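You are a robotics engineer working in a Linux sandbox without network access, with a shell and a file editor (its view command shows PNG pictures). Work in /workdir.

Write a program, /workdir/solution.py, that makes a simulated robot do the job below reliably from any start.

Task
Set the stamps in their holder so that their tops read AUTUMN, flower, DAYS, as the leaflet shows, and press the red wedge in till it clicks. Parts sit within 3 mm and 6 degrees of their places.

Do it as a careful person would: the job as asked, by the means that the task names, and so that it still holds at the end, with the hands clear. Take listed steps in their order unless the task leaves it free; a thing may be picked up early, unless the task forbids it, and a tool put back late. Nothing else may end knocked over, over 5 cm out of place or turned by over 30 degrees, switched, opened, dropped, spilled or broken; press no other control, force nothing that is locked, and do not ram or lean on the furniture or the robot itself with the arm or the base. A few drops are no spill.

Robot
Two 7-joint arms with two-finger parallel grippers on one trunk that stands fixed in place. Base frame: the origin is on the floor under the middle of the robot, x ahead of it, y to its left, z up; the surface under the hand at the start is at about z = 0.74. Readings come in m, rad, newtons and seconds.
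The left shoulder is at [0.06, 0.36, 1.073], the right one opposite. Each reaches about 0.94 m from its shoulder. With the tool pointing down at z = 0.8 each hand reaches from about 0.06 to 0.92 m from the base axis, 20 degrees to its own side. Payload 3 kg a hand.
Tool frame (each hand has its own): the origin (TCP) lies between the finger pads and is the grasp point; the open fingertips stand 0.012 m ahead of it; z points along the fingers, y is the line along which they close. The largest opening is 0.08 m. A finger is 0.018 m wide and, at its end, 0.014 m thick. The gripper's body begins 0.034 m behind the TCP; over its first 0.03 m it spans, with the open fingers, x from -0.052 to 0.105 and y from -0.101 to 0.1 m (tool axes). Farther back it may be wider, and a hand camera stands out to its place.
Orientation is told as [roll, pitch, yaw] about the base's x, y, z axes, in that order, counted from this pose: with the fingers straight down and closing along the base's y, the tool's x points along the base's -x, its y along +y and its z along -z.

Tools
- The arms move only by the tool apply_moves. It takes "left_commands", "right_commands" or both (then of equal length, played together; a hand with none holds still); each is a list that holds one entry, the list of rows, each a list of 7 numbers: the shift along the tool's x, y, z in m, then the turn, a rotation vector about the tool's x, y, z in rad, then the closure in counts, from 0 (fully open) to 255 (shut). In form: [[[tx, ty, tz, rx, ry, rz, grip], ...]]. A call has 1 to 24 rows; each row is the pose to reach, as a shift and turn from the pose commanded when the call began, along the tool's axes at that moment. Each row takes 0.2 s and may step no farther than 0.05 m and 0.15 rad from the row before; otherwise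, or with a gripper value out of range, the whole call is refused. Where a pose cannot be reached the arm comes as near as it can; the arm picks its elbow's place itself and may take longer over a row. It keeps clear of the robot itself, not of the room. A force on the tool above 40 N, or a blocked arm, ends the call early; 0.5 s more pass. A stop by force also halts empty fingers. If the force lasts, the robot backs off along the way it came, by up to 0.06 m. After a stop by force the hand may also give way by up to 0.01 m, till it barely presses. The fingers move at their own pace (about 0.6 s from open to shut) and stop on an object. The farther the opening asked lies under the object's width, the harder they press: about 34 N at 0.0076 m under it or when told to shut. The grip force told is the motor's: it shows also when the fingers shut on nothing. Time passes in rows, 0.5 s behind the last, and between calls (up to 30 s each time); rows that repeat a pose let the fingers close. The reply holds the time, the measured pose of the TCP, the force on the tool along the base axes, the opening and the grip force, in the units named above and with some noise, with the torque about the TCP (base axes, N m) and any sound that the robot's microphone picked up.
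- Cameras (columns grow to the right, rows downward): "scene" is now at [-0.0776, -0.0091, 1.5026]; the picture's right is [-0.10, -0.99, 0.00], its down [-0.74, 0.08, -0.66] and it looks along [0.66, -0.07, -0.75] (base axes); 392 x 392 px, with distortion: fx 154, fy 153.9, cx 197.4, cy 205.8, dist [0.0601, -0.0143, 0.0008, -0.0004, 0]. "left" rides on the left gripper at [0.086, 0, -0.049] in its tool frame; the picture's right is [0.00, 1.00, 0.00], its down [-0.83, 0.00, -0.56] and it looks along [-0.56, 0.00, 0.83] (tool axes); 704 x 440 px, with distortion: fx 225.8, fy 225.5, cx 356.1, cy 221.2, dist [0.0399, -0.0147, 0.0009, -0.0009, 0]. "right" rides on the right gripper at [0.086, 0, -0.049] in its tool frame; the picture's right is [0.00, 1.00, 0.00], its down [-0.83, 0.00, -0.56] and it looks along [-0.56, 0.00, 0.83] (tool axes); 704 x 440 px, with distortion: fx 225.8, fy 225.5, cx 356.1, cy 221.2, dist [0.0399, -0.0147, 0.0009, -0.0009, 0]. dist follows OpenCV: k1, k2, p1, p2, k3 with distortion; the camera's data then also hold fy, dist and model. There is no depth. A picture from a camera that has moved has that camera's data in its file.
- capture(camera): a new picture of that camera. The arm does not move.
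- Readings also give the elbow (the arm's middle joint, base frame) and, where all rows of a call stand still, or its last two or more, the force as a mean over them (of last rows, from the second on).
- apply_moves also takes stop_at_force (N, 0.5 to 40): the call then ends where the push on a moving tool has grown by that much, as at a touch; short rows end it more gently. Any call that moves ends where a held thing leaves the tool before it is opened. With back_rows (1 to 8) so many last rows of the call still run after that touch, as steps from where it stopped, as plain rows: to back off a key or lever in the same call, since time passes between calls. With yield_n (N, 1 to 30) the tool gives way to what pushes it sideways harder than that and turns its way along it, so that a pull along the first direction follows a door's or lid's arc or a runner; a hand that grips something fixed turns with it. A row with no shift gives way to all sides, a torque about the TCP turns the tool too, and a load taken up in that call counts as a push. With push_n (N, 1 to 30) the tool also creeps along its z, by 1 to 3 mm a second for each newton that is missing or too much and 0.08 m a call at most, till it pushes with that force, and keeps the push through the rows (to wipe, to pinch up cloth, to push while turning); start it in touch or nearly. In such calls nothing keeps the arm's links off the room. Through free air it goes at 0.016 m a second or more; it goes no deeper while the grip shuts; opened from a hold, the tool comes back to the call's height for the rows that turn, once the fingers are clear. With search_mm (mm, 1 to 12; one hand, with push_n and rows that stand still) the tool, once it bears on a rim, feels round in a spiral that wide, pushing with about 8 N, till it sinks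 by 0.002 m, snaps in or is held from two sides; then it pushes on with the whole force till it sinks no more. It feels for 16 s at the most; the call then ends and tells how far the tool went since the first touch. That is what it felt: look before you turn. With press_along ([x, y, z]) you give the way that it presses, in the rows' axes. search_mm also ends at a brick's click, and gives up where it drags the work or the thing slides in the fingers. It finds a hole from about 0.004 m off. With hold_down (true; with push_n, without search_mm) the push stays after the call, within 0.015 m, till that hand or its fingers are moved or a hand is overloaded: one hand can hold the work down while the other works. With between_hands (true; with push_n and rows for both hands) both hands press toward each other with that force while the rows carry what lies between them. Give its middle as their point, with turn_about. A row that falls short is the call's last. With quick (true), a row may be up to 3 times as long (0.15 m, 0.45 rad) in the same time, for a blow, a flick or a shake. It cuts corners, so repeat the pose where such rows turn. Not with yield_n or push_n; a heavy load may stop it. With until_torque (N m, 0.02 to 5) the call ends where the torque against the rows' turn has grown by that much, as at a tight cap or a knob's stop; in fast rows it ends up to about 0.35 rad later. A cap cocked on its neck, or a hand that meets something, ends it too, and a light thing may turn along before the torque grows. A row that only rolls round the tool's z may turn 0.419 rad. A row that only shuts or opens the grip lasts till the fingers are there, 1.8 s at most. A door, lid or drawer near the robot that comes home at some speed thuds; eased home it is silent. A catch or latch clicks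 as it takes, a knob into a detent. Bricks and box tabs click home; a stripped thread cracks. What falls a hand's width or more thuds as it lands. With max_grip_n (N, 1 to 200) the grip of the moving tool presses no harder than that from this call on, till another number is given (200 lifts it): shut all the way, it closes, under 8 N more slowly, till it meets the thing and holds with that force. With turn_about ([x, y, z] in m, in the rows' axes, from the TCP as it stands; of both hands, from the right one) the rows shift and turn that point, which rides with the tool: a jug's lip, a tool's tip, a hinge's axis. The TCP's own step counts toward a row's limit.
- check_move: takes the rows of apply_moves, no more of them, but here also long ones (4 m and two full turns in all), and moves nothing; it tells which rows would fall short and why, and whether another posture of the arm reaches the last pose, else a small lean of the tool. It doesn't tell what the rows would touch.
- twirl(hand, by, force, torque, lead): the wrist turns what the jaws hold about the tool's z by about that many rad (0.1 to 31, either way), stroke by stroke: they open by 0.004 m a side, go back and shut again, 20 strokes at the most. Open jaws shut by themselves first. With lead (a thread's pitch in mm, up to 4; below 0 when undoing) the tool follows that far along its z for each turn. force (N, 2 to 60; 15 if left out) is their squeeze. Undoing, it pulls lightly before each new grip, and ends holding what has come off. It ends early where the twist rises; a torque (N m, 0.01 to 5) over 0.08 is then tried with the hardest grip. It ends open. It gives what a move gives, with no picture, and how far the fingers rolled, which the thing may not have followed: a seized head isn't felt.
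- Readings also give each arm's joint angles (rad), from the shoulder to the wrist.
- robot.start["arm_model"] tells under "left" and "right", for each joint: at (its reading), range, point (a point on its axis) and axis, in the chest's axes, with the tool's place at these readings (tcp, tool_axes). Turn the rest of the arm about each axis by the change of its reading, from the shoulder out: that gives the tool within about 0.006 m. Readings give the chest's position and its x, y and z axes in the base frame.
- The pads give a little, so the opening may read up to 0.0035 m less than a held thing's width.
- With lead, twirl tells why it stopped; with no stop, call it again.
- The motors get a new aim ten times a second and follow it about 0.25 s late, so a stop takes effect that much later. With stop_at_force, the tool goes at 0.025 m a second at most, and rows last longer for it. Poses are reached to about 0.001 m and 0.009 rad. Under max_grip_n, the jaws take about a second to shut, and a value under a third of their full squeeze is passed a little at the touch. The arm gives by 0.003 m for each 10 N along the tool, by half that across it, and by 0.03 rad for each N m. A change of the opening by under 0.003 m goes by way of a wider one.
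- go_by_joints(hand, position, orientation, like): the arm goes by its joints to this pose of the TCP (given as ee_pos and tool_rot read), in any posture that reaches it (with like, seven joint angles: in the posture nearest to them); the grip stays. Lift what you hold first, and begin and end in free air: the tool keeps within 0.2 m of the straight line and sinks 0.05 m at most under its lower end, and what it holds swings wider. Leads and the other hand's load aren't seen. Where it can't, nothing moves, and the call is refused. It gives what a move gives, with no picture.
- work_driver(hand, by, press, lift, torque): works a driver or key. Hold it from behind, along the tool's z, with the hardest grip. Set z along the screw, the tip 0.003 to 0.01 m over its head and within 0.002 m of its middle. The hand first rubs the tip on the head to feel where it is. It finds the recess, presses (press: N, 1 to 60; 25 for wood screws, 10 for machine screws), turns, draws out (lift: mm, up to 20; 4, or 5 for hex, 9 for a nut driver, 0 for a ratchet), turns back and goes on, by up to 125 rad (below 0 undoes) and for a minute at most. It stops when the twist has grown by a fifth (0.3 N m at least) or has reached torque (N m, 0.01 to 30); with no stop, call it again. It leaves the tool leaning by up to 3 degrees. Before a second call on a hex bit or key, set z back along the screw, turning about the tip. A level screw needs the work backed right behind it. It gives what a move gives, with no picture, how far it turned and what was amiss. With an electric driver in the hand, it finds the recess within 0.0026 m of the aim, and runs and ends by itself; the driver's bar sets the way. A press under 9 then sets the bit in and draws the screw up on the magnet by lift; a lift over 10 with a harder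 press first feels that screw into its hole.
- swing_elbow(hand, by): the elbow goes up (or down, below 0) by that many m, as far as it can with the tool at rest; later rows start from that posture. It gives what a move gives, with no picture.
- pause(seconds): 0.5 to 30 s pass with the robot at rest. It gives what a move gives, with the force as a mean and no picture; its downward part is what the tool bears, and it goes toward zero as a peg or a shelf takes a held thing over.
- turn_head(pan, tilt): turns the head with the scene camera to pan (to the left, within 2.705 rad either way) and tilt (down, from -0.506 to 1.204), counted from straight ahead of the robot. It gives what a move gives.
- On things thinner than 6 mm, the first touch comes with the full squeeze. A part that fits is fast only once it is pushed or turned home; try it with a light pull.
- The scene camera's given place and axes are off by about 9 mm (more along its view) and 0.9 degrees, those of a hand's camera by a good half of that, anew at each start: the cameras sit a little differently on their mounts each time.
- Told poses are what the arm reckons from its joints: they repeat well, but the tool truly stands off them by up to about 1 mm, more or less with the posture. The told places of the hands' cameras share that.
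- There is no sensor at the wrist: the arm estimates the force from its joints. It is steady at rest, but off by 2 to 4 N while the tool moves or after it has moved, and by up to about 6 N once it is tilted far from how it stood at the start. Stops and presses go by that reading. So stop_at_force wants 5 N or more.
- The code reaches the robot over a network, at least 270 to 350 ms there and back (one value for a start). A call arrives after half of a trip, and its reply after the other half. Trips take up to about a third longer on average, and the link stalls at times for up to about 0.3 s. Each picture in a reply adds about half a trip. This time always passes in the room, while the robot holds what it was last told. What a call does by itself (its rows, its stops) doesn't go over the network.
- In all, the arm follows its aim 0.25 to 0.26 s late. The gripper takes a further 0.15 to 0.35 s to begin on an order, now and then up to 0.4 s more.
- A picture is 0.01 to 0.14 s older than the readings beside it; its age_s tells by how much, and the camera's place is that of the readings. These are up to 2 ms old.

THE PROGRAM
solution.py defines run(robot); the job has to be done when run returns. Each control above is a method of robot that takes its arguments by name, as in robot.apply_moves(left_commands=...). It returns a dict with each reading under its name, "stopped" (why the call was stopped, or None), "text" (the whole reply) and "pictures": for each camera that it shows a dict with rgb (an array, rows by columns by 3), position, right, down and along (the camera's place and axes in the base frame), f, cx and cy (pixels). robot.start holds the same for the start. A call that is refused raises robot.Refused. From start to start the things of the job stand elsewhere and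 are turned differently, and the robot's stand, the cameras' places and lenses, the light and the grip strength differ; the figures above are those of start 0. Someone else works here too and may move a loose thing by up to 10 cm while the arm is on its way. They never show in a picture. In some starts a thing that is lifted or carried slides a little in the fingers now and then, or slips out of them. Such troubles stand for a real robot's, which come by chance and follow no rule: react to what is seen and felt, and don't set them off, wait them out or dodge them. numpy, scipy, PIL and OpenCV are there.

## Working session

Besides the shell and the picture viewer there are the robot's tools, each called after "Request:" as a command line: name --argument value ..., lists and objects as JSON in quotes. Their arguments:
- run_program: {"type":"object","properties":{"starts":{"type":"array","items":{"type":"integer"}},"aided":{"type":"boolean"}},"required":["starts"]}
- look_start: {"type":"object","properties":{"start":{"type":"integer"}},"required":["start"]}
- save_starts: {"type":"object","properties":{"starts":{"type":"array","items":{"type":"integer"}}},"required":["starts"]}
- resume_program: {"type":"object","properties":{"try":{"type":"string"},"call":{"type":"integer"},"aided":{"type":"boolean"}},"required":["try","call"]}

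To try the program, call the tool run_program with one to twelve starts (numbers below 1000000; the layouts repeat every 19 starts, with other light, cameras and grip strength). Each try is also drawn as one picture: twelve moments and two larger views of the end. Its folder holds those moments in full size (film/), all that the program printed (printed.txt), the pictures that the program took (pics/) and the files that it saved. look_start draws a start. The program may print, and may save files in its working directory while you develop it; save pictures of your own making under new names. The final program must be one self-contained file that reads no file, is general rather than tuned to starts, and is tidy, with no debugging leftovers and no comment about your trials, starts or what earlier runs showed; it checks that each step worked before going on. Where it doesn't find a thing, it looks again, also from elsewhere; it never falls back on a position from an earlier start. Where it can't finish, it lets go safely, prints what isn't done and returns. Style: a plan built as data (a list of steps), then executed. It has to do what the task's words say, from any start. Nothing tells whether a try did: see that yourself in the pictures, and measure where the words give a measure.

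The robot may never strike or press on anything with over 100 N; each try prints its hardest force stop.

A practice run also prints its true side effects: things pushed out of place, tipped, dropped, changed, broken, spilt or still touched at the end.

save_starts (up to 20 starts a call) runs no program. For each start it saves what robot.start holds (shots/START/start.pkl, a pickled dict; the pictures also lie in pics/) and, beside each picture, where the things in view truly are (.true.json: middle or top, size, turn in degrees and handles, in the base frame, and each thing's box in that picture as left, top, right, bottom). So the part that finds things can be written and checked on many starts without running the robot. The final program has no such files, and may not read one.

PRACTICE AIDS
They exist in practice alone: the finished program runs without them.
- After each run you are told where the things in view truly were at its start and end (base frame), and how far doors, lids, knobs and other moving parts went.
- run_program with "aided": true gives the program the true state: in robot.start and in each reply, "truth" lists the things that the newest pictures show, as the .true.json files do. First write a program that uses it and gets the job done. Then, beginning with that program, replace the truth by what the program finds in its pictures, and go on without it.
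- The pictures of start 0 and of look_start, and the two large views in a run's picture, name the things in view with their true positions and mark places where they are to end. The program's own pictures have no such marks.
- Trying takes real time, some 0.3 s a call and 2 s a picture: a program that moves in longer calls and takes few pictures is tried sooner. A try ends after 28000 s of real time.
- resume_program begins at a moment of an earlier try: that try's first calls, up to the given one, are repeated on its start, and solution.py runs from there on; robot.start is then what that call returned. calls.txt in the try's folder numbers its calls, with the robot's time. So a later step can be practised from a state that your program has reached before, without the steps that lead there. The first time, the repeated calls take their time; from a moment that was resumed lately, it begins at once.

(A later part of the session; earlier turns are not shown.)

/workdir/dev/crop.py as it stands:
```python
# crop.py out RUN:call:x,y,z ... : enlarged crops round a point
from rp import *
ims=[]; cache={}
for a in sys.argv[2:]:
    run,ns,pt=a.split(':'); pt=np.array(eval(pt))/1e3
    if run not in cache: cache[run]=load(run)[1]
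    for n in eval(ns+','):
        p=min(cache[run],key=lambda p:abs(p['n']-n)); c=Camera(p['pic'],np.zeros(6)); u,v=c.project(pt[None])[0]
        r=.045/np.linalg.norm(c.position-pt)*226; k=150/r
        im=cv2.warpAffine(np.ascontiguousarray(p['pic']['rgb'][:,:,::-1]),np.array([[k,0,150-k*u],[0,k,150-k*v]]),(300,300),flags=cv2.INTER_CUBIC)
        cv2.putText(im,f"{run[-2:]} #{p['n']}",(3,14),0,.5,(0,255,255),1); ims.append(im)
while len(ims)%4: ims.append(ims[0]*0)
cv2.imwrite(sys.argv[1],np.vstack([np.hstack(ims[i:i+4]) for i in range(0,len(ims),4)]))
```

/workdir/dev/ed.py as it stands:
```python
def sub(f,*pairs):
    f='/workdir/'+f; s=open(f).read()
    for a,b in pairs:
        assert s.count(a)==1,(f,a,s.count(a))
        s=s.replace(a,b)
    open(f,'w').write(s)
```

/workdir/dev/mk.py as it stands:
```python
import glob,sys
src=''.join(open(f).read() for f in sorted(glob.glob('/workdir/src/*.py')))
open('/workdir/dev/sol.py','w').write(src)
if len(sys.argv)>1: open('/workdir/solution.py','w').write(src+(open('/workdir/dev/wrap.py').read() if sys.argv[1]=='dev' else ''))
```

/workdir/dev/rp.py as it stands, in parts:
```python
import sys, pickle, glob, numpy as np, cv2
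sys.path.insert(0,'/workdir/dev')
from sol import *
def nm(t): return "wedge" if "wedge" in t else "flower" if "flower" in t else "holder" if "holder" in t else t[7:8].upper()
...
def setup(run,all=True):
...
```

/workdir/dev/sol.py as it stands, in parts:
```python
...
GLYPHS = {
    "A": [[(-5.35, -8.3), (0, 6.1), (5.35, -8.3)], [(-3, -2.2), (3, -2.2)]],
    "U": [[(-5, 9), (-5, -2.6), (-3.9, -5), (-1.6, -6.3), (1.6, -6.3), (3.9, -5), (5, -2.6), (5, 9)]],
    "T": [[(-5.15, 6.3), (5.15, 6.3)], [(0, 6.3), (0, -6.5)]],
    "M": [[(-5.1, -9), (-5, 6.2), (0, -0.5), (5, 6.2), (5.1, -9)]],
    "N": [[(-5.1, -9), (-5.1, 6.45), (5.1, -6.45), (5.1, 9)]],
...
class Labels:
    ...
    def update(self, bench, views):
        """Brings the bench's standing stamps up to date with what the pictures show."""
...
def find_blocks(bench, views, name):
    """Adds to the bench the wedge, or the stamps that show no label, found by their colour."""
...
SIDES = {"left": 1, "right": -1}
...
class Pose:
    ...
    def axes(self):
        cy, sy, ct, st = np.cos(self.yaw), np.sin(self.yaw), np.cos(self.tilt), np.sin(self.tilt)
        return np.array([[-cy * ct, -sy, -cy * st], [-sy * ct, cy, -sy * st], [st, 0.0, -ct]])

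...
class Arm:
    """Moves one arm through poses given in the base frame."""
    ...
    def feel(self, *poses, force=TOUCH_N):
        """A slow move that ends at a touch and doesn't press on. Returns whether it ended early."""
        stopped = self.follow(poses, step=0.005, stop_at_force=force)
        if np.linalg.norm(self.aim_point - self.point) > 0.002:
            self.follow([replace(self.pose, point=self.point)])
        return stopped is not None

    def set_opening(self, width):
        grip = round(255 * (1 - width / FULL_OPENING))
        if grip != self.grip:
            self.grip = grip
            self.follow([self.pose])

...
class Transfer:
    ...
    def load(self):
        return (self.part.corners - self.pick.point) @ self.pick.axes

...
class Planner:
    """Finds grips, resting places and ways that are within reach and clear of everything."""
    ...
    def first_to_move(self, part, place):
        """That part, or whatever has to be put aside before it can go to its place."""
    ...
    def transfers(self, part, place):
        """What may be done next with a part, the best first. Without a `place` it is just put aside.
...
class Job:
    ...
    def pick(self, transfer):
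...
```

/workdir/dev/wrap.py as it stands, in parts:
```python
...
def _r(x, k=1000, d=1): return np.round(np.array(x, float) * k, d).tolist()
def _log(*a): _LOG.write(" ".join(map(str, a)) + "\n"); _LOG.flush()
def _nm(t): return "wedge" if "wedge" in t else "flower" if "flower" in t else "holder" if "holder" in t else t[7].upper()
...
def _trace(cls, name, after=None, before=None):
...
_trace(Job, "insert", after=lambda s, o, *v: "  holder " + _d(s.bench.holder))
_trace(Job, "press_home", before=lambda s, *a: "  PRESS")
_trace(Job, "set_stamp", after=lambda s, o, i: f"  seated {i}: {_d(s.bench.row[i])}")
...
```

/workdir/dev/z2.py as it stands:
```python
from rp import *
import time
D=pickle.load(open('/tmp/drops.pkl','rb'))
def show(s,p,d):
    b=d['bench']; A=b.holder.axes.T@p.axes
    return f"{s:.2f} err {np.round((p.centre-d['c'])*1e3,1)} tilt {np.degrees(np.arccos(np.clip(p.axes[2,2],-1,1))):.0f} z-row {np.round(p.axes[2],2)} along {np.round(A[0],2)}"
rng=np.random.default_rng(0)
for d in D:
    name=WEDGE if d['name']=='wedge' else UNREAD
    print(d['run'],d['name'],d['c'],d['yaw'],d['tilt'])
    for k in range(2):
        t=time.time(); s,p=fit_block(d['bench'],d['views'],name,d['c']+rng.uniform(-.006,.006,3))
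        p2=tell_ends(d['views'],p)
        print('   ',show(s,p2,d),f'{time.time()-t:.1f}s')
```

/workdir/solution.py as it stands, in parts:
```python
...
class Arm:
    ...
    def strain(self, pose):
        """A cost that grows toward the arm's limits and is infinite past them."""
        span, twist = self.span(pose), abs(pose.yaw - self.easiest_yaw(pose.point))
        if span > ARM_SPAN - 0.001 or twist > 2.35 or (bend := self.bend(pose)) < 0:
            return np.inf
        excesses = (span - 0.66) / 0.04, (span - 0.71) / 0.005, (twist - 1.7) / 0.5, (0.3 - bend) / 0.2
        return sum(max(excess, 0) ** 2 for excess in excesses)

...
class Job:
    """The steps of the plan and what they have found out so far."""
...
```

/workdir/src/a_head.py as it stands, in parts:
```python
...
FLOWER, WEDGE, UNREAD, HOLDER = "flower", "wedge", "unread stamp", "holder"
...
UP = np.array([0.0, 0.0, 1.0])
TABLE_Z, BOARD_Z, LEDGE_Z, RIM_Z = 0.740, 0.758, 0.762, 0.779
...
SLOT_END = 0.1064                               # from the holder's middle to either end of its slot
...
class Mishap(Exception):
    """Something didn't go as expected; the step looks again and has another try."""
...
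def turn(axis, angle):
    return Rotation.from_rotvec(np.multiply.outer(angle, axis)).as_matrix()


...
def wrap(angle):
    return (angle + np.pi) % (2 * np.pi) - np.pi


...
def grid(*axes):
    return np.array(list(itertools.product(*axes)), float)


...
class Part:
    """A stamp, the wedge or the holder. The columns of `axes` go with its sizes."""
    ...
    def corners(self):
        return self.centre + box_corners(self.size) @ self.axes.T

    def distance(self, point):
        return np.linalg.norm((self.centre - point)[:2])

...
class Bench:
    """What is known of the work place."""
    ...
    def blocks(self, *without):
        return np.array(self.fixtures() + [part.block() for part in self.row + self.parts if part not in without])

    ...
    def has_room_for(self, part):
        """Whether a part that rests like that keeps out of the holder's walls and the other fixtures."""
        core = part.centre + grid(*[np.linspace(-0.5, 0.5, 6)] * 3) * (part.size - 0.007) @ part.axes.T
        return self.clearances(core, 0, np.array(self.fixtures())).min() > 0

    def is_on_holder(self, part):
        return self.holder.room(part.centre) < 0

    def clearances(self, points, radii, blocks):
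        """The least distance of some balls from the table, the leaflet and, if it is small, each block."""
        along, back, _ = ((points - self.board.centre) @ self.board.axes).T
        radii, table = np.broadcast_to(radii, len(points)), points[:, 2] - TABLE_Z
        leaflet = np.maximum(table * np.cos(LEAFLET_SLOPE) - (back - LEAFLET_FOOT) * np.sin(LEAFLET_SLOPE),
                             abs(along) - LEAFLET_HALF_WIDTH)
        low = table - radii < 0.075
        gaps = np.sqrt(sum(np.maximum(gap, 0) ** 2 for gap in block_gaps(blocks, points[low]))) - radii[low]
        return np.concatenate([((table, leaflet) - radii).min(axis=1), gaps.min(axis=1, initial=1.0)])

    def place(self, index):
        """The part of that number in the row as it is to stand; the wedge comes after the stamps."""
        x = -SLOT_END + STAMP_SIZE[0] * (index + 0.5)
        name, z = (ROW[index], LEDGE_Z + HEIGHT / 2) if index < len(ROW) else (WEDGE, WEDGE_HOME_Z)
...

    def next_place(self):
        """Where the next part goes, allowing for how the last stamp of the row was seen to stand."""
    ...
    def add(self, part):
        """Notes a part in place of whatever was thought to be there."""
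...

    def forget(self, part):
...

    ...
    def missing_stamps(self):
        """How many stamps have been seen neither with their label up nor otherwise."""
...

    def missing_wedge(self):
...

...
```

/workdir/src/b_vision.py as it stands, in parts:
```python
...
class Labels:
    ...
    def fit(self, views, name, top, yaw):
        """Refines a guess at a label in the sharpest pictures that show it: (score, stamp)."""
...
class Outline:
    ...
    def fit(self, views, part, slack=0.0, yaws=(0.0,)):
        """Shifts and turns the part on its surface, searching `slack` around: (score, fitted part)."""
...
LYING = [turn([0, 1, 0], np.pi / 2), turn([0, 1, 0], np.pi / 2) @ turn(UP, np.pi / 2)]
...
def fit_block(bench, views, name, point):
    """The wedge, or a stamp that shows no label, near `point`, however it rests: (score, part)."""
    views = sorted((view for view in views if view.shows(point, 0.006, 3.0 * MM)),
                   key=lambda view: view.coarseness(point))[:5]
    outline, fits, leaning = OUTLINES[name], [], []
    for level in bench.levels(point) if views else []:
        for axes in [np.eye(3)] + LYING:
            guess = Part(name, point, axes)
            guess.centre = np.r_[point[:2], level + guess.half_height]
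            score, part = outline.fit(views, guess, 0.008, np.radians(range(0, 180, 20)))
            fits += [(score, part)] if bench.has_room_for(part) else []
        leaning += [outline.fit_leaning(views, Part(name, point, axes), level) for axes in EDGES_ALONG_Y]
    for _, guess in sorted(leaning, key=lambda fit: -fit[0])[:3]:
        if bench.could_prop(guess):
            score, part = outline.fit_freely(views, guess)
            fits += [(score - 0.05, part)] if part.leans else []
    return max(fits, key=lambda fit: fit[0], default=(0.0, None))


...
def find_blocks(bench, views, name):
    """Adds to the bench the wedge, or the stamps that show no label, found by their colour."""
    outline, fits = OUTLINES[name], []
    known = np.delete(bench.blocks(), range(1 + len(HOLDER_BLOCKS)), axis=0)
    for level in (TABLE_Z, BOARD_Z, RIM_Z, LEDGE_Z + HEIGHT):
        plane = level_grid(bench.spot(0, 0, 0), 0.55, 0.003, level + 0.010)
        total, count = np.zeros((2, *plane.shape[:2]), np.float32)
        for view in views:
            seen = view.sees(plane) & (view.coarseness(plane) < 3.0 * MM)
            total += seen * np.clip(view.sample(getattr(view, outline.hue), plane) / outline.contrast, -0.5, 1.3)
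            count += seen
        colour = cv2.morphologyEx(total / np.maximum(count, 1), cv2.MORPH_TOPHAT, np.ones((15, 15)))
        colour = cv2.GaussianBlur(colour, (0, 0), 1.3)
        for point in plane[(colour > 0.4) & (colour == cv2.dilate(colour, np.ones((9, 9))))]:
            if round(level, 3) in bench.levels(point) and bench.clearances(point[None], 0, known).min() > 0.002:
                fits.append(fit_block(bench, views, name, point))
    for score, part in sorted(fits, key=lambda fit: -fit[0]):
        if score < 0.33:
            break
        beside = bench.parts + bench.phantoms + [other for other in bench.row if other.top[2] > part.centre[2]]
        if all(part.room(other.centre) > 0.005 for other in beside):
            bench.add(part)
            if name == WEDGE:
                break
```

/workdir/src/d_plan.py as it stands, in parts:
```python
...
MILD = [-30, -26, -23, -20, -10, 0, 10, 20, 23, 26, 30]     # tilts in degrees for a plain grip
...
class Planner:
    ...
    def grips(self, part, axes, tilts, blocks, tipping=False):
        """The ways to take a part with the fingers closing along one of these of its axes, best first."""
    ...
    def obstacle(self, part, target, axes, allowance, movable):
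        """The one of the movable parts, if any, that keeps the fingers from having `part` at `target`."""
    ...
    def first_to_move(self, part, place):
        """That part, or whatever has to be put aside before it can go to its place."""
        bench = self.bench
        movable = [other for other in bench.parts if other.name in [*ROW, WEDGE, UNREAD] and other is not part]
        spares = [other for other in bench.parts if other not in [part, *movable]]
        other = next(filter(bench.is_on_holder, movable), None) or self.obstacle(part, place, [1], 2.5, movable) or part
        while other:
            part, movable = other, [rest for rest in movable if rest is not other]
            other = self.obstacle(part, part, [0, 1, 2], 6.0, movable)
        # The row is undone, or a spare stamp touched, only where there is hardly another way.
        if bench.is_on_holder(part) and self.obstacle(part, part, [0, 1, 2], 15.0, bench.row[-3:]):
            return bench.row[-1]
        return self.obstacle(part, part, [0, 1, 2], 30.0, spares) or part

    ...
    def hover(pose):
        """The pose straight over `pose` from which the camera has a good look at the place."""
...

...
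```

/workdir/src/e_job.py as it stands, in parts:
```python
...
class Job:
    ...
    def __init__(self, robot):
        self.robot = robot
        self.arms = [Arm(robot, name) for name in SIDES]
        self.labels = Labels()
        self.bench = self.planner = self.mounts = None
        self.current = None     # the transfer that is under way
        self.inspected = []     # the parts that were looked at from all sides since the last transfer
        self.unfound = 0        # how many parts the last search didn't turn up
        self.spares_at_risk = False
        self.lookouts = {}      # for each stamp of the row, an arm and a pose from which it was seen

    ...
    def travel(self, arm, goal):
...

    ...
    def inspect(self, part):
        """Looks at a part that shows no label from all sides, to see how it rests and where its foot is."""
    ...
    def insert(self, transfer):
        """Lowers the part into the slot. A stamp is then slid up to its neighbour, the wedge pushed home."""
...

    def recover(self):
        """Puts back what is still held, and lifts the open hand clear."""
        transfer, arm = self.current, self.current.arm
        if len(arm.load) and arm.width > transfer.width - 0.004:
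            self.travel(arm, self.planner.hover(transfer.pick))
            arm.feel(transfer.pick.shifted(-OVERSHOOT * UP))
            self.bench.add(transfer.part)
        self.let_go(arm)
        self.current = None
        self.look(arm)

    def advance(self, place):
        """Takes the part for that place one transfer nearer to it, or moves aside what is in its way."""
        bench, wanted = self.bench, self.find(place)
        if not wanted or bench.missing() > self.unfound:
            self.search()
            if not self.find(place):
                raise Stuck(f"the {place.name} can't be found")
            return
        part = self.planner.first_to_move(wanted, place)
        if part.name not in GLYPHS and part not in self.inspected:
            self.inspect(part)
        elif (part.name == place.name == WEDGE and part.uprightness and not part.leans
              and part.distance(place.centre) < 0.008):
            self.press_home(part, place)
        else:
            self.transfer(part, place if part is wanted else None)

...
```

```bash
cd /workdir && cat > dev/z3.py <<'E'
from u4 import *
X=lambda a: turn([1,0,0],np.radians(a))
CASES={'diamond':(UNREAD,X(45)@LYING[0],0,.780),'flat':(UNREAD,LYING[0],0,.771),'flat2':(UNREAD,X(13)@LYING[1],0,.776),
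 'lean+':(UNREAD,X(-46),.005,.787),'lean-':(UNREAD,X(46),-.005,.787),'cock':(UNREAD,X(16),-.002,.784),'lean90':(UNREAD,X(50)@turn(UP,np.pi/2),-.005,.785),
 'head':(UNREAD,X(180),0,.780),'across':(UNREAD,X(90),0,.790),'wlean':(WEDGE,X(-50),.004,.787),'wflat':(WEDGE,LYING[1],0,.773),'beside':(UNREAD,LYING[0],-.030,.767),'behind':(UNREAD,LYING[0],.030,.767),'onrow':(UNREAD,LYING[0],0,.807)}
def case(hx,hy,n,key,gap):
    b=Bench(Part(HOLDER,np.r_[hx,hy,.7685],turn(UP,-np.pi/2))); b.row=[b.place(i) for i in range(n)]
    name,ax,y,z=CASES[key]; p=Part(name,np.zeros(3),b.holder.axes@ax); half=abs(ax[0])@p.size/2
    x=-SLOT_END+.018*n+half+gap-(.05 if key in('beside','behind','onrow') else 0)
    if x+half>SLOT_END and key not in ('across',): return '-'
    p.centre=np.r_[(b.holder.centre+b.holder.axes@[x,y,0])[:2],z]; b.parts=[p]
    P=Planner(b,[Arm(Fake,k) for k in SIDES]); w=''
    for k in range(5):
        q=P.first_to_move(p,b.next_place())
        if q in b.row: b.parts.append(b.row.pop()); w+='R'
        t=next(P.transfers(q,b.next_place() if q is p else None),None)
        if t is None: return w+'FAIL'
        if q is p: return w+f"{np.degrees(t.pick.tilt):.0f}>{np.degrees(t.put.tilt):.0f}({t.cost:.0f})"
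        b.forget(q); b.add(t.result)
    return w+'LOOP'
for key in sys.argv[1:] or CASES:
    t0=time.time(); print(key,' | '.join(' '.join(case(hx,hy,n,key,g) for g in (.001,.008,.02)) for hx,hy,n in ((.705,.08,5),(.805,-.07,5),(.755,0,9))),f'{time.time()-t0:.0f}s',flush=True)
E
(timeout 570 python3 dev/z3.py diamond flat flat2 lean+ lean- cock lean90 > /tmp/a.txt 2>&1 &); timeout 570 python3 dev/z3.py head across wlean wflat beside behind onrow; sleep 20; cat /tmp/a.txt
```

```text
head 0>0(2) 0>0(2) 0>0(2) | -30>60(9) -10>-10(5) 0>0(4) | 0>0(3) 0>0(2) 0>0(2) 11s
across -20>-20(2) -20>-20(2) -20>-20(2) | -30>-30(3) -30>-30(3) -30>-30(3) | 0>0(3) 0>0(3) 0>0(3) 37s
wlean 0>50(8) 0>50(8) 20>-30(7) | 10>60(12) 10>60(12) 10>60(10) | 0>50(9) 0>50(8) 0>50(8) 28s
wflat RR0>-0(6) R-30>-30(10) R0>-0(6) | RR-30>-30(8) R-30>-30(10) R0>-0(7) | FAIL FAIL - 41s
beside 0>0(2) 0>0(2) 0>0(2) | -10>-10(3) -10>-10(3) -10>-10(3) | 0>0(2) 0>0(2) 0>0(2) 13s
behind 0>0(2) 0>0(2) 0>0(2) | -20>-20(16) -20>-20(16) -20>-20(15) | -10>-10(5) -10>-10(5) 0>0(4) 13s
onrow -35>55(2) -35>55(2) -30>60(1) | -35>55(2) -35>55(2) -35>55(2) | -30>60(1) -35>55(1) -30>60(1) 10s
diamond RR-20>25(6) R-20>25(8) R-20>25(6) | RR-26>19(6) R-23>22(8) R-23>22(5) | RR0>45(7) R0>45(8) - 39s
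flat RR0>0(6) R0>0(10) R0>0(6) | RR0>0(9) R0>0(12) R0>0(7) | FAIL FAIL - 35s
flat2 RR-20>-7(6) R0>13(8) R-20>-7(6) | RR-30>-17(6) R-20>-7(8) R-20>-7(6) | FAIL FAIL - 25s
lean+ 0>46(7) 0>46(7) 0>46(7) | 10>56(11) 10>56(10) 10>56(9) | 0>46(8) 0>46(8) 0>46(7) 26s
lean- 0>46(7) 0>46(6) -20>26(5) | 0>46(8) 0>46(7) -20>26(5) | 0>46(7) 0>46(6) -20>26(5) 31s
```

```bash
cd /workdir && sleep 30; tail -2 /tmp/a.txt; cat > dev/z4.py <<'E'
# replay of a search: RUN first last  (pictures between those calls), row length n
from rp import *
import time
run,a,b,n=sys.argv[1],*map(int,sys.argv[2:5])
rec,P,bench,L=setup(run); bench.row=[bench.place(i) for i in range(n)]
V=[p['view'] for p in P if a<=p['n']<=b]; T={}
for p in P:
    if a<=p['n']<=b:
        for t in p['truth'] or []:
            if t['name'].startswith(('letter','flower','locking')): T[tuple(np.round(t['centre'],2))]=t
print(len(V),'views; odd:',[(nm(t['name']),t['centre'],t['yaw'],t['tilt']) for t in T.values() if t['tilt']>3])
L.update(bench,V)
import sol
fb=sol.fit_block
def fb2(bench,views,name,point):
    t0=time.time(); s,p=fb(bench,views,name,point)
    if p: print(f'   cand {name[:5]} {np.round(point,3)} -> {s:.2f} {np.round(p.centre,3)} {np.round(p.axes[2],2)} {time.time()-t0:.0f}s')
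    return s,p
sol.fit_block=fb2
find_blocks(bench,V,WEDGE); find_blocks(bench,V,UNREAD)
print([(p.name,np.round(p.centre,3).tolist()) for p in bench.parts if p.name not in GLYPHS],'|',[p.name for p in bench.parts if p.name in GLYPHS])
E
for r in 014_start89 014_start91 014_start77; do echo $r; awk '/^ADVANCE/{a=$2} / pic /{p=$1; if(!f)f=$1} /^STOCK/{printf "%s:%s-%s ",a,f,p} /^(ADVANCE|STOCK)/{f=""}' runs/$r/log.txt; echo; done
```

```text
cock RFAIL R0>16(2) -30>-14(10) | RFAIL R-10>6(3) -30>-14(10) | RFAIL R0>16(2) -30>-14(10) 30s
lean90 10>60(9) 10>60(8) -26>24(7) | -10>40(10) -10>40(9) -26>24(7) | 10>60(10) 10>60(9) -26>24(7) 26s
014_start89
:#3-#27 3:#128-#153 5:#441-#466 
014_start91
:#3-#27 2:#107-#132 2:#140-#165 2:#199-#224 3:#307-#332 5:#479-#504 5:#521-#545 5:#562-#586 5:#603-#627 5:#644-#668 5:#685-#709 5:#726-#750 5:#767-#791 5:#808-#832 5:#849-#873 5:#890-#914 
014_start77
:#3-#27 3:#216-#241 5:#411-#436 5:#444-#468 5:#476-#500 5:#508-#532 5:#540-#564 5:#572-#596 5:#604-#628 5:#636-#660 5:#668-#692 5:#700-#724 5:#732-#756 5:#764-#788 5:#796-#820 5:#828-#852 5:#860-#884 5:#919-#944 5:#967-#992 5:#1025-#1050 
```

```bash
cd /workdir && (python3 dev/z4.py 014_start91 521 545 4 > /tmp/a.txt 2>&1 &) ; python3 dev/z4.py 014_start77 411 436 5 2>&1 | cut -c1-400; cat /tmp/a.txt | cut -c1-400; python3 - <<'E'
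import pickle
for run,ns in (('014_start89',(290,295)),('014_start91',(506,508))):
    rec=pickle.load(open(f'/workdir/runs/{run}/rec.pkl','rb'))
    for n in ns:
        print(run,n,[(t['name'][7:9],t['centre'],t['yaw'],t['tilt']) for t in rec[n][2].get('truth') or [] if t.get('tilt',0)>3 and 'stamp' in t['name'] or 'holder' in t['name']])
E
python3 dev/crop.py /tmp/c.png 014_start89:290,295:755,-10,790 014_start91:506,508:705,0,785; grep -m1 STOCK runs/014_start89/log.txt runs/014_start91/log.txt
```

```text
12 views; odd: [('N', [0.824, -0.026, 0.769], -90.0, 90)]
   cand wedge [ 0.961 -0.324  0.75 ] -> 0.15 [ 0.951 -0.315  0.746] [-1.  0.  0.] 1s
   cand wedge [0.589 0.012 0.768] -> 0.57 [0.587 0.012 0.776] [0. 0. 1.] 3s
   cand wedge [ 0.745 -0.102  0.789] -> 0.28 [ 0.749 -0.102  0.779] [-0.43  0.58  0.7 ] 9s
   cand wedge [ 0.748 -0.144  0.789] -> 0.13 [ 0.75  -0.149  0.79 ] [-0.  1.  0.] 1s
   cand unrea [ 0.949 -0.36   0.75 ] -> 0.28 [ 0.945 -0.362  0.751] [-0.  1.  0.] 1s
   cand unrea [ 0.961 -0.324  0.75 ] -> 0.22 [ 0.97  -0.316  0.758] [0. 0. 1.] 1s
   cand unrea [ 0.826 -0.027  0.768] -> 0.49 [ 0.821 -0.025  0.769] [-0.  1.  0.] 1s
   cand unrea [ 0.745 -0.111  0.789] -> 0.30 [ 0.76  -0.109  0.768] [-0.56  0.74  0.36] 10s
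   cand unrea [ 0.745 -0.027  0.789] -> 0.47 [0.754 0.002 0.78 ] [-0.61  0.72 -0.34] 11s
   cand unrea [ 0.748 -0.144  0.789] -> 0.17 [ 0.76  -0.152  0.788] [-1.  0.  0.] 2s
   cand unrea [ 0.751 -0.009  0.789] -> 0.41 [0.753 0.011 0.781] [-0.46  0.8   0.39] 12s
   cand unrea [0.739 0.06  0.808] -> 0.41 [0.754 0.053 0.775] [-0.42  0.91 -0.02] 6s
[('wedge', [0.587, 0.012, 0.776]), ('unread stamp', [0.821, -0.025, 0.769])] | ['D', 'E', 'R', 'O', 'A', 'flower', 'Y', 'S']
12 views; odd: [('N', [0.71, -0.031, 0.787], 90.0, 42)]
   cand wedge [0.624 0.069 0.768] -> 0.59 [0.621 0.068 0.776] [0. 0. 1.] 3s
   cand wedge [ 0.699 -0.147  0.789] -> 0.18 [ 0.71  -0.154  0.78 ] [-0.69  0.7   0.19] 5s
   cand wedge [ 0.708 -0.027  0.789] -> 0.21 [ 0.706 -0.031  0.785] [-1.  0.  0.] 4s
   cand unrea [ 0.807 -0.351  0.75 ] -> 0.07 [ 0.812 -0.339  0.751] [-0.  1.  0.] 1s
   cand unrea [ 0.921 -0.288  0.75 ] -> 0.23 [ 0.933 -0.291  0.758] [0. 0. 1.] 1s
   cand unrea [ 0.609 -0.054  0.768] -> 0.39 [ 0.61  -0.053  0.776] [0. 0. 1.] 3s
   cand unrea [ 0.792 -0.348  0.768] -> 0.07 [ 0.806 -0.34   0.752] [-0.61  0.79 -0.09] 1s
   cand unrea [ 0.693 -0.099  0.789] -> 0.34 [ 0.707 -0.109  0.768] [-0.41  0.91  0.  ] 7s
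   cand unrea [ 0.699 -0.147  0.789] -> 0.33 [ 0.687 -0.155  0.781] [-0.03  0.62  0.79] 8s
   cand unrea [ 0.705 -0.027  0.789] -> 0.60 [ 0.707 -0.031  0.787] [-0.04  0.79  0.61] 4s
   cand unrea [0.684 0.009 0.808] -> 0.51 [0.704 0.005 0.778] [-0.26  0.04  0.97] 5s
   cand unrea [0.684 0.051 0.808] -> 0.42 [0.693 0.05  0.796] [-0.42 -0.01  0.91] 6s
[('wedge', [0.621, 0.068, 0.776]), ('unread stamp', [0.707, -0.031, 0.787]), ('unread stamp', [0.61, -0.053, 0.776]), ('unread stamp', [0.707, -0.109, 0.768]), ('unread stamp', [0.687, -0.155, 0.781])] | ['R', 'S', 'O', 'E', 'A', 'Y', 'flower', 'M']
014_start89 290 [('n ', [0.708, 0.06, 0.786], 90.0, 16), ('ol', [0.705, 0.081, 0.768], -90.0, 0)]
014_start89 295 [('n ', [0.708, 0.06, 0.786], 90.0, 16), ('ol', [0.705, 0.081, 0.768], -90.0, 0)]
014_start91 506 [('n ', [0.71, -0.031, 0.787], 90.0, 42), ('ol', [0.705, -0.019, 0.768], -90.0, 0)]
014_start91 508 [('n ', [0.71, -0.031, 0.787], 90.0, 42), ('ol', [0.705, -0.019, 0.768], -90.0, 0)]
runs/014_start89/log.txt:STOCK holder [706.8, 79.7, 768.5] yaw -90 up 1 [true holder err [1.8, -0.3, 0.5] yaw -90.0 tilt 0]
runs/014_start91/log.txt:STOCK holder [705.0, -20.3, 768.5] yaw -90 up 1 [true holder err [-0.0, -0.3, 0.5] yaw -90.0 tilt 0]
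```

```bash
cd /workdir && cat > /tmp/e.py <<'E'
import sys; sys.path.insert(0,'/workdir/dev')
from ed import sub
sub('src/a_head.py',
("""    def clearances(self, points""","""    def is_cocked(self, part):
        \"\"\"Whether a part is caught in the slot, leaning a little toward one of its walls.\"\"\"
        _, across, up = abs(part.axes[:, 2] @ self.holder.axes)
        return self.is_on_holder(part) and part.corners[:, 2].min() < RIM_Z - 0.003 and across > 0.1 and up > 0.87

    def clearances(self, points"""))
sub('src/b_vision.py',
("""            score, part = outline.fit(views, guess, 0.008, np.radians(range(0, 180, 20)))
            fits += [(score, part)] if bench.has_room_for(part) else []
""","""            fits.append(outline.fit(views, guess, 0.008, np.radians(range(0, 180, 20))))
"""),
("""if part.leans else []
    return max(fits, key=lambda fit: fit[0], default=(0.0, None))
""","""if part.leans else []
    return max((fit for fit in fits if bench.has_room_for(fit[1])), key=lambda fit: fit[0], default=(0.0, None))
"""),
("""        if score < 0.33:
            break
""","""        if score < 0.33 or not (bench.missing_wedge() if name == WEDGE else bench.missing_stamps()):
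            break
"""),
("""            bench.add(part)
            if name == WEDGE:
                break
""","""            bench.add(part)
"""))
sub('src/e_job.py',
("""    def recover(self):
""","""    def straighten(self, part):
        \"\"\"Squeezes a part that is cocked in the slot upright. Pulled as it is, it would lift the holder.\"\"\"
        upright, across = self.bench.place(0), self.bench.holder.axes[:, 1]
        upright.centre = part.centre - (part.centre - upright.centre) @ across * across
        self.squeezed = True
        for grip in self.planner.grips(upright, [1], MILD, self.bench.blocks(part))[:1]:
            self.current = grip
            grip.arm.set_opening(0.056)
            self.travel(grip.arm, self.planner.hover(grip.pick))
            if not grip.arm.feel(grip.pick):
                grip.arm.set_opening(0.0)
            self.bench.forget(part)
            self.recover()

    def recover(self):
"""),
("""        self.unfound = 0  ""","""        self.squeezed = False   # whether a cocked part was squeezed since the last transfer
        self.unfound = 0  """),
("""            self.inspect(part)
        elif (part""","""            self.inspect(part)
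        elif bench.is_cocked(part) and not self.squeezed:
            self.straighten(part)
        elif (part"""),
("        self.inspected = []\n        self.spares","        self.inspected, self.squeezed = [], False\n        self.spares"),
("""        if bench.is_on_holder(part) and self.obstacle""","""XX""") if 0 else ("self.spares_at_risk = False\n","self.spares_at_risk = False\n"))
sub('src/d_plan.py',
("""        if bench.is_on_holder(part) and self.obstacle(part, part, [0, 1, 2], 15.0, bench.row[-3:]):
            return bench.row[-1]
""","""        if bench.is_on_holder(part) and not bench.is_cocked(part):
            if self.obstacle(part, part, [0, 1, 2], 15.0, bench.row[-3:]):
                return bench.row[-1]
"""))
sub('dev/wrap.py',('''_trace(Job, "press_home"''','''_trace(Job, "straighten", before=lambda s, *a: "  STRAIGHTEN")
_trace(Job, "press_home"'''))
E
python3 /tmp/e.py && python3 dev/mk.py && cat > dev/z5.py <<'E'
from rp import *
rec,P,bench,L=setup('014_start89'); bench.row=[bench.place(i) for i in range(5)]
for ns in ((290,),(295,),(290,295)):
    V=[p['view'] for p in P if p['n'] in ns]; bench.parts=[]; L.update(bench,V)
    print(ns,[(p.name,np.round(p.centre,4).tolist()) for p in bench.parts if bench.is_on_holder(p)])
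    s,p=fit_block(bench,V,UNREAD,np.array([.712,.06,.78])); print(round(s,2),p.centre.round(4),p.axes[2].round(2),bench.is_cocked(p))
E
(python3 dev/z5.py > /tmp/a.txt 2>&1; python3 dev/crop.py /tmp/c.png 014_start89:290,295:708,60,790 014_start91:506,508:710,-31,787) & python3 dev/z2.py | cut -c1-110; wait; cat /tmp/a.txt
```

```text
015_start12 flower [0.705 0.103 0.78 ] 0.0 90
    0.71 err [-0.2  0.4  0. ] tilt 90 z-row [-0.71 -0.7  -0.  ] along [-0. -0.  1.] 8.3s
    0.71 err [-0.   0.4  0.1] tilt 90 z-row [ 0.71  0.7  -0.  ] along [-0.  0.  1.] 7.4s
015_start12 wedge [0.71  0.038 0.787] 82.0 130
    0.42 err [ 0.7  2.8 -0.6] tilt 54 z-row [0.24 0.78 0.58] along [-0.96  0.08  0.29] 3.9s
    0.42 err [ 0.8  2.8 -0.7] tilt 54 z-row [0.24 0.77 0.59] along [-0.96  0.08  0.28] 4.4s
015_start13 flower [0.71  0.089 0.786] -90.0 51
    0.57 err [ 0.7 -0.6 -0.4] tilt 49 z-row [-0.01  0.76  0.65] along [-1.   -0.06  0.05] 5.8s
    0.57 err [ 0.5 -0.6 -0.6] tilt 49 z-row [-0.02  0.76  0.65] along [-1.   -0.06  0.04] 3.9s
015_start13 U [0.7   0.039 0.787] -93.0 45
    0.48 err [ 0.6 -0.9 -1.4] tilt 47 z-row [0.13 0.72 0.68] along [ 0.99 -0.09 -0.1 ] 5.6s
    0.51 err [ 0.7 -1.6 -1.7] tilt 46 z-row [0.08 0.72 0.69] along [ 0.99 -0.   -0.12] 6.4s
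015_start13 wedge [ 0.811 -0.026  0.754] 0.0 61
    0.18 err [-6.6  7.4  4. ] tilt 180 z-row [-0.  0. -1.] along [ 0.53  0.85 -0.  ] 2.6s
    0.18 err [-6.6  7.4  4. ] tilt 180 z-row [-0.  0. -1.] along [ 0.54  0.84 -0.  ] 2.8s
015_start15 N [ 0.673 -0.062  0.776] 90.0 180
    0.48 err [-0.1  1.3  0. ] tilt 180 z-row [-0.  0. -1.] along [ 1.   -0.02 -0.  ] 4.1s
    0.48 err [-0.1  1.3  0. ] tilt 180 z-row [-0.  0. -1.] along [ 1.   -0.02 -0.  ] 4.0s
015_start16 flower [0.704 0.048 0.776] 5.0 90
    0.51 err [ 1.2 -0.3  3. ] tilt 88 z-row [0.6  0.8  0.04] along [-0.04 -0.02  1.  ] 5.3s
    0.47 err [-0.5 -0.3  0.4] tilt 91 z-row [-0.98 -0.21 -0.01] along [-0.01 -0.02  1.  ] 5.3s
015_start16 S [ 0.703 -0.034  0.78 ] 0.0 90
    0.71 err [-0.9  1.9  0.4] tilt 89 z-row [-0.65  0.76  0.02] along [-0.02  0.01 -1.  ] 4.7s
    0.71 err [-0.9  1.7  0.4] tilt 89 z-row [-0.65  0.76  0.01] along [-0.02  0.   -1.  ] 4.7s
(290,) [('unread stamp', [0.714, 0.0541, 0.78])]
0.66 [0.7058 0.0712 0.8025] [0.17 0.39 0.9 ] False
(295,) [('unread stamp', [0.7144, 0.0544, 0.78])]
0.65 [0.7068 0.061  0.7868] [-0.07  0.24  0.97] True
(290, 295) [('unread stamp', [0.7142, 0.0543, 0.78])]
0.67 [0.7076 0.0618 0.7901] [-0.02  0.28  0.96] True
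```

View /tmp/c.png

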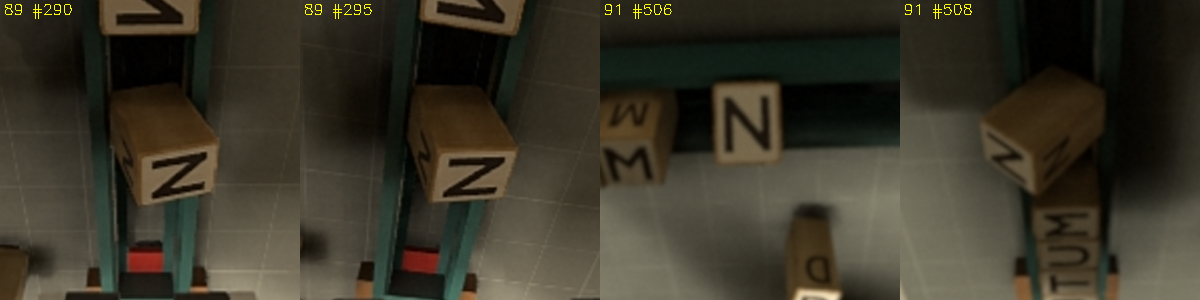

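```bash
cd /workdir && cat > /tmp/e.py <<'E'
import sys; sys.path.insert(0,'/workdir/dev')
from ed import sub
sub('src/a_head.py',
("""        core = part.centre + grid(*[np.linspace(-0.5, 0.5, 6)] * 3) * (part.size - 0.007) @ part.axes.T
""","""        give = 0.0055 if part.leans else 0.0035
        core = part.centre + grid(*[np.linspace(-1, 1, 6)] * 3) * (part.size / 2 - give) @ part.axes.T
"""))
E
python3 /tmp/e.py && python3 dev/mk.py && python3 dev/z2.py | cut -c1-110 | sed -n '13,15p;19,21p'
cat > dev/drops.py <<'E'


# ---- practice harness: lets a carried part fall at awkward places
_rng = np.random.default_rng(int(_tm.time() * 1000) % 100000); _done = set()
_KINDS = {0: "rowend", 2: "row", 3: "rowend", 4: "spare", 5: "rowend", 7: "rowend", 9: "rowend", 11: "rowend"}
_pick = Job.pick
def _pick2(self, t):
    _pick(self, t); b = self.bench; n = len(b.row); kind = _KINDS.get(n)
    if not kind or n in _done or not t.part.stands or b.is_on_holder(t.part): return
    if kind == "rowend" and not b.is_on_holder(t.result): return
    j = lambda s: np.r_[_rng.uniform(-s, s, 2), 0]
    p = {"spare": lambda: min(b.spares, key=lambda s: s.distance(t.put.point) + _rng.uniform(0, .1)).centre + j(.011),
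         "row": lambda: b.place(n - 1).centre + j(.008),
         "rowend": lambda: b.place(n).centre + j(.008) + .004 * b.holder.axes[:, 0]}[kind]()
    goal = replace(t.put, point=np.r_[p[:2], 0.853], yaw=t.put.yaw + _rng.uniform(-.12, .12))
    if t.arm.strain(goal) > 8: return
    _done.add(n); self.travel(t.arm, goal); _log("  FORCED DROP", kind, t.part.name, _r(p))
    t.arm.set_opening(0.04); t.arm.set_opening(0.0)
    T = [x for x in self.robot.capture(camera=t.arm.name)["truth"] if x["name"].startswith(("letter", "flower", "locking")) and _nm(x["name"]) == t.part.name]
    if T: x = min(T, key=lambda x: np.linalg.norm(x["centre"] - p)); _log("  LANDED", _r((x["centre"] - b.place(n).centre) @ b.holder.axes), x["yaw"], x["tilt"])
    raise Mishap("forced drop " + kind)
Job.pick = _pick2
E
python3 dev/mk.py dev; cat dev/drops.py >> solution.py
```

```text
015_start13 wedge [ 0.811 -0.026  0.754] 0.0 61
    0.18 err [-6.6  7.4  4. ] tilt 180 z-row [-0.  0. -1.] along [ 0.53  0.85 -0.  ] 2.8s
    0.18 err [-6.6  7.4  4. ] tilt 180 z-row [-0.  0. -1.] along [ 0.54  0.84 -0.  ] 3.0s
015_start16 flower [0.704 0.048 0.776] 5.0 90
    0.55 err [-1.4 -0.3  0.4] tilt 92 z-row [-0.22  0.97 -0.04] along [-0.09  0.02  1.  ] 6.4s
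    0.54 err [-1.3 -0.9  0.5] tilt 83 z-row [-0.26  0.96  0.12] along [-0.08 -0.14  0.99] 6.3s
```

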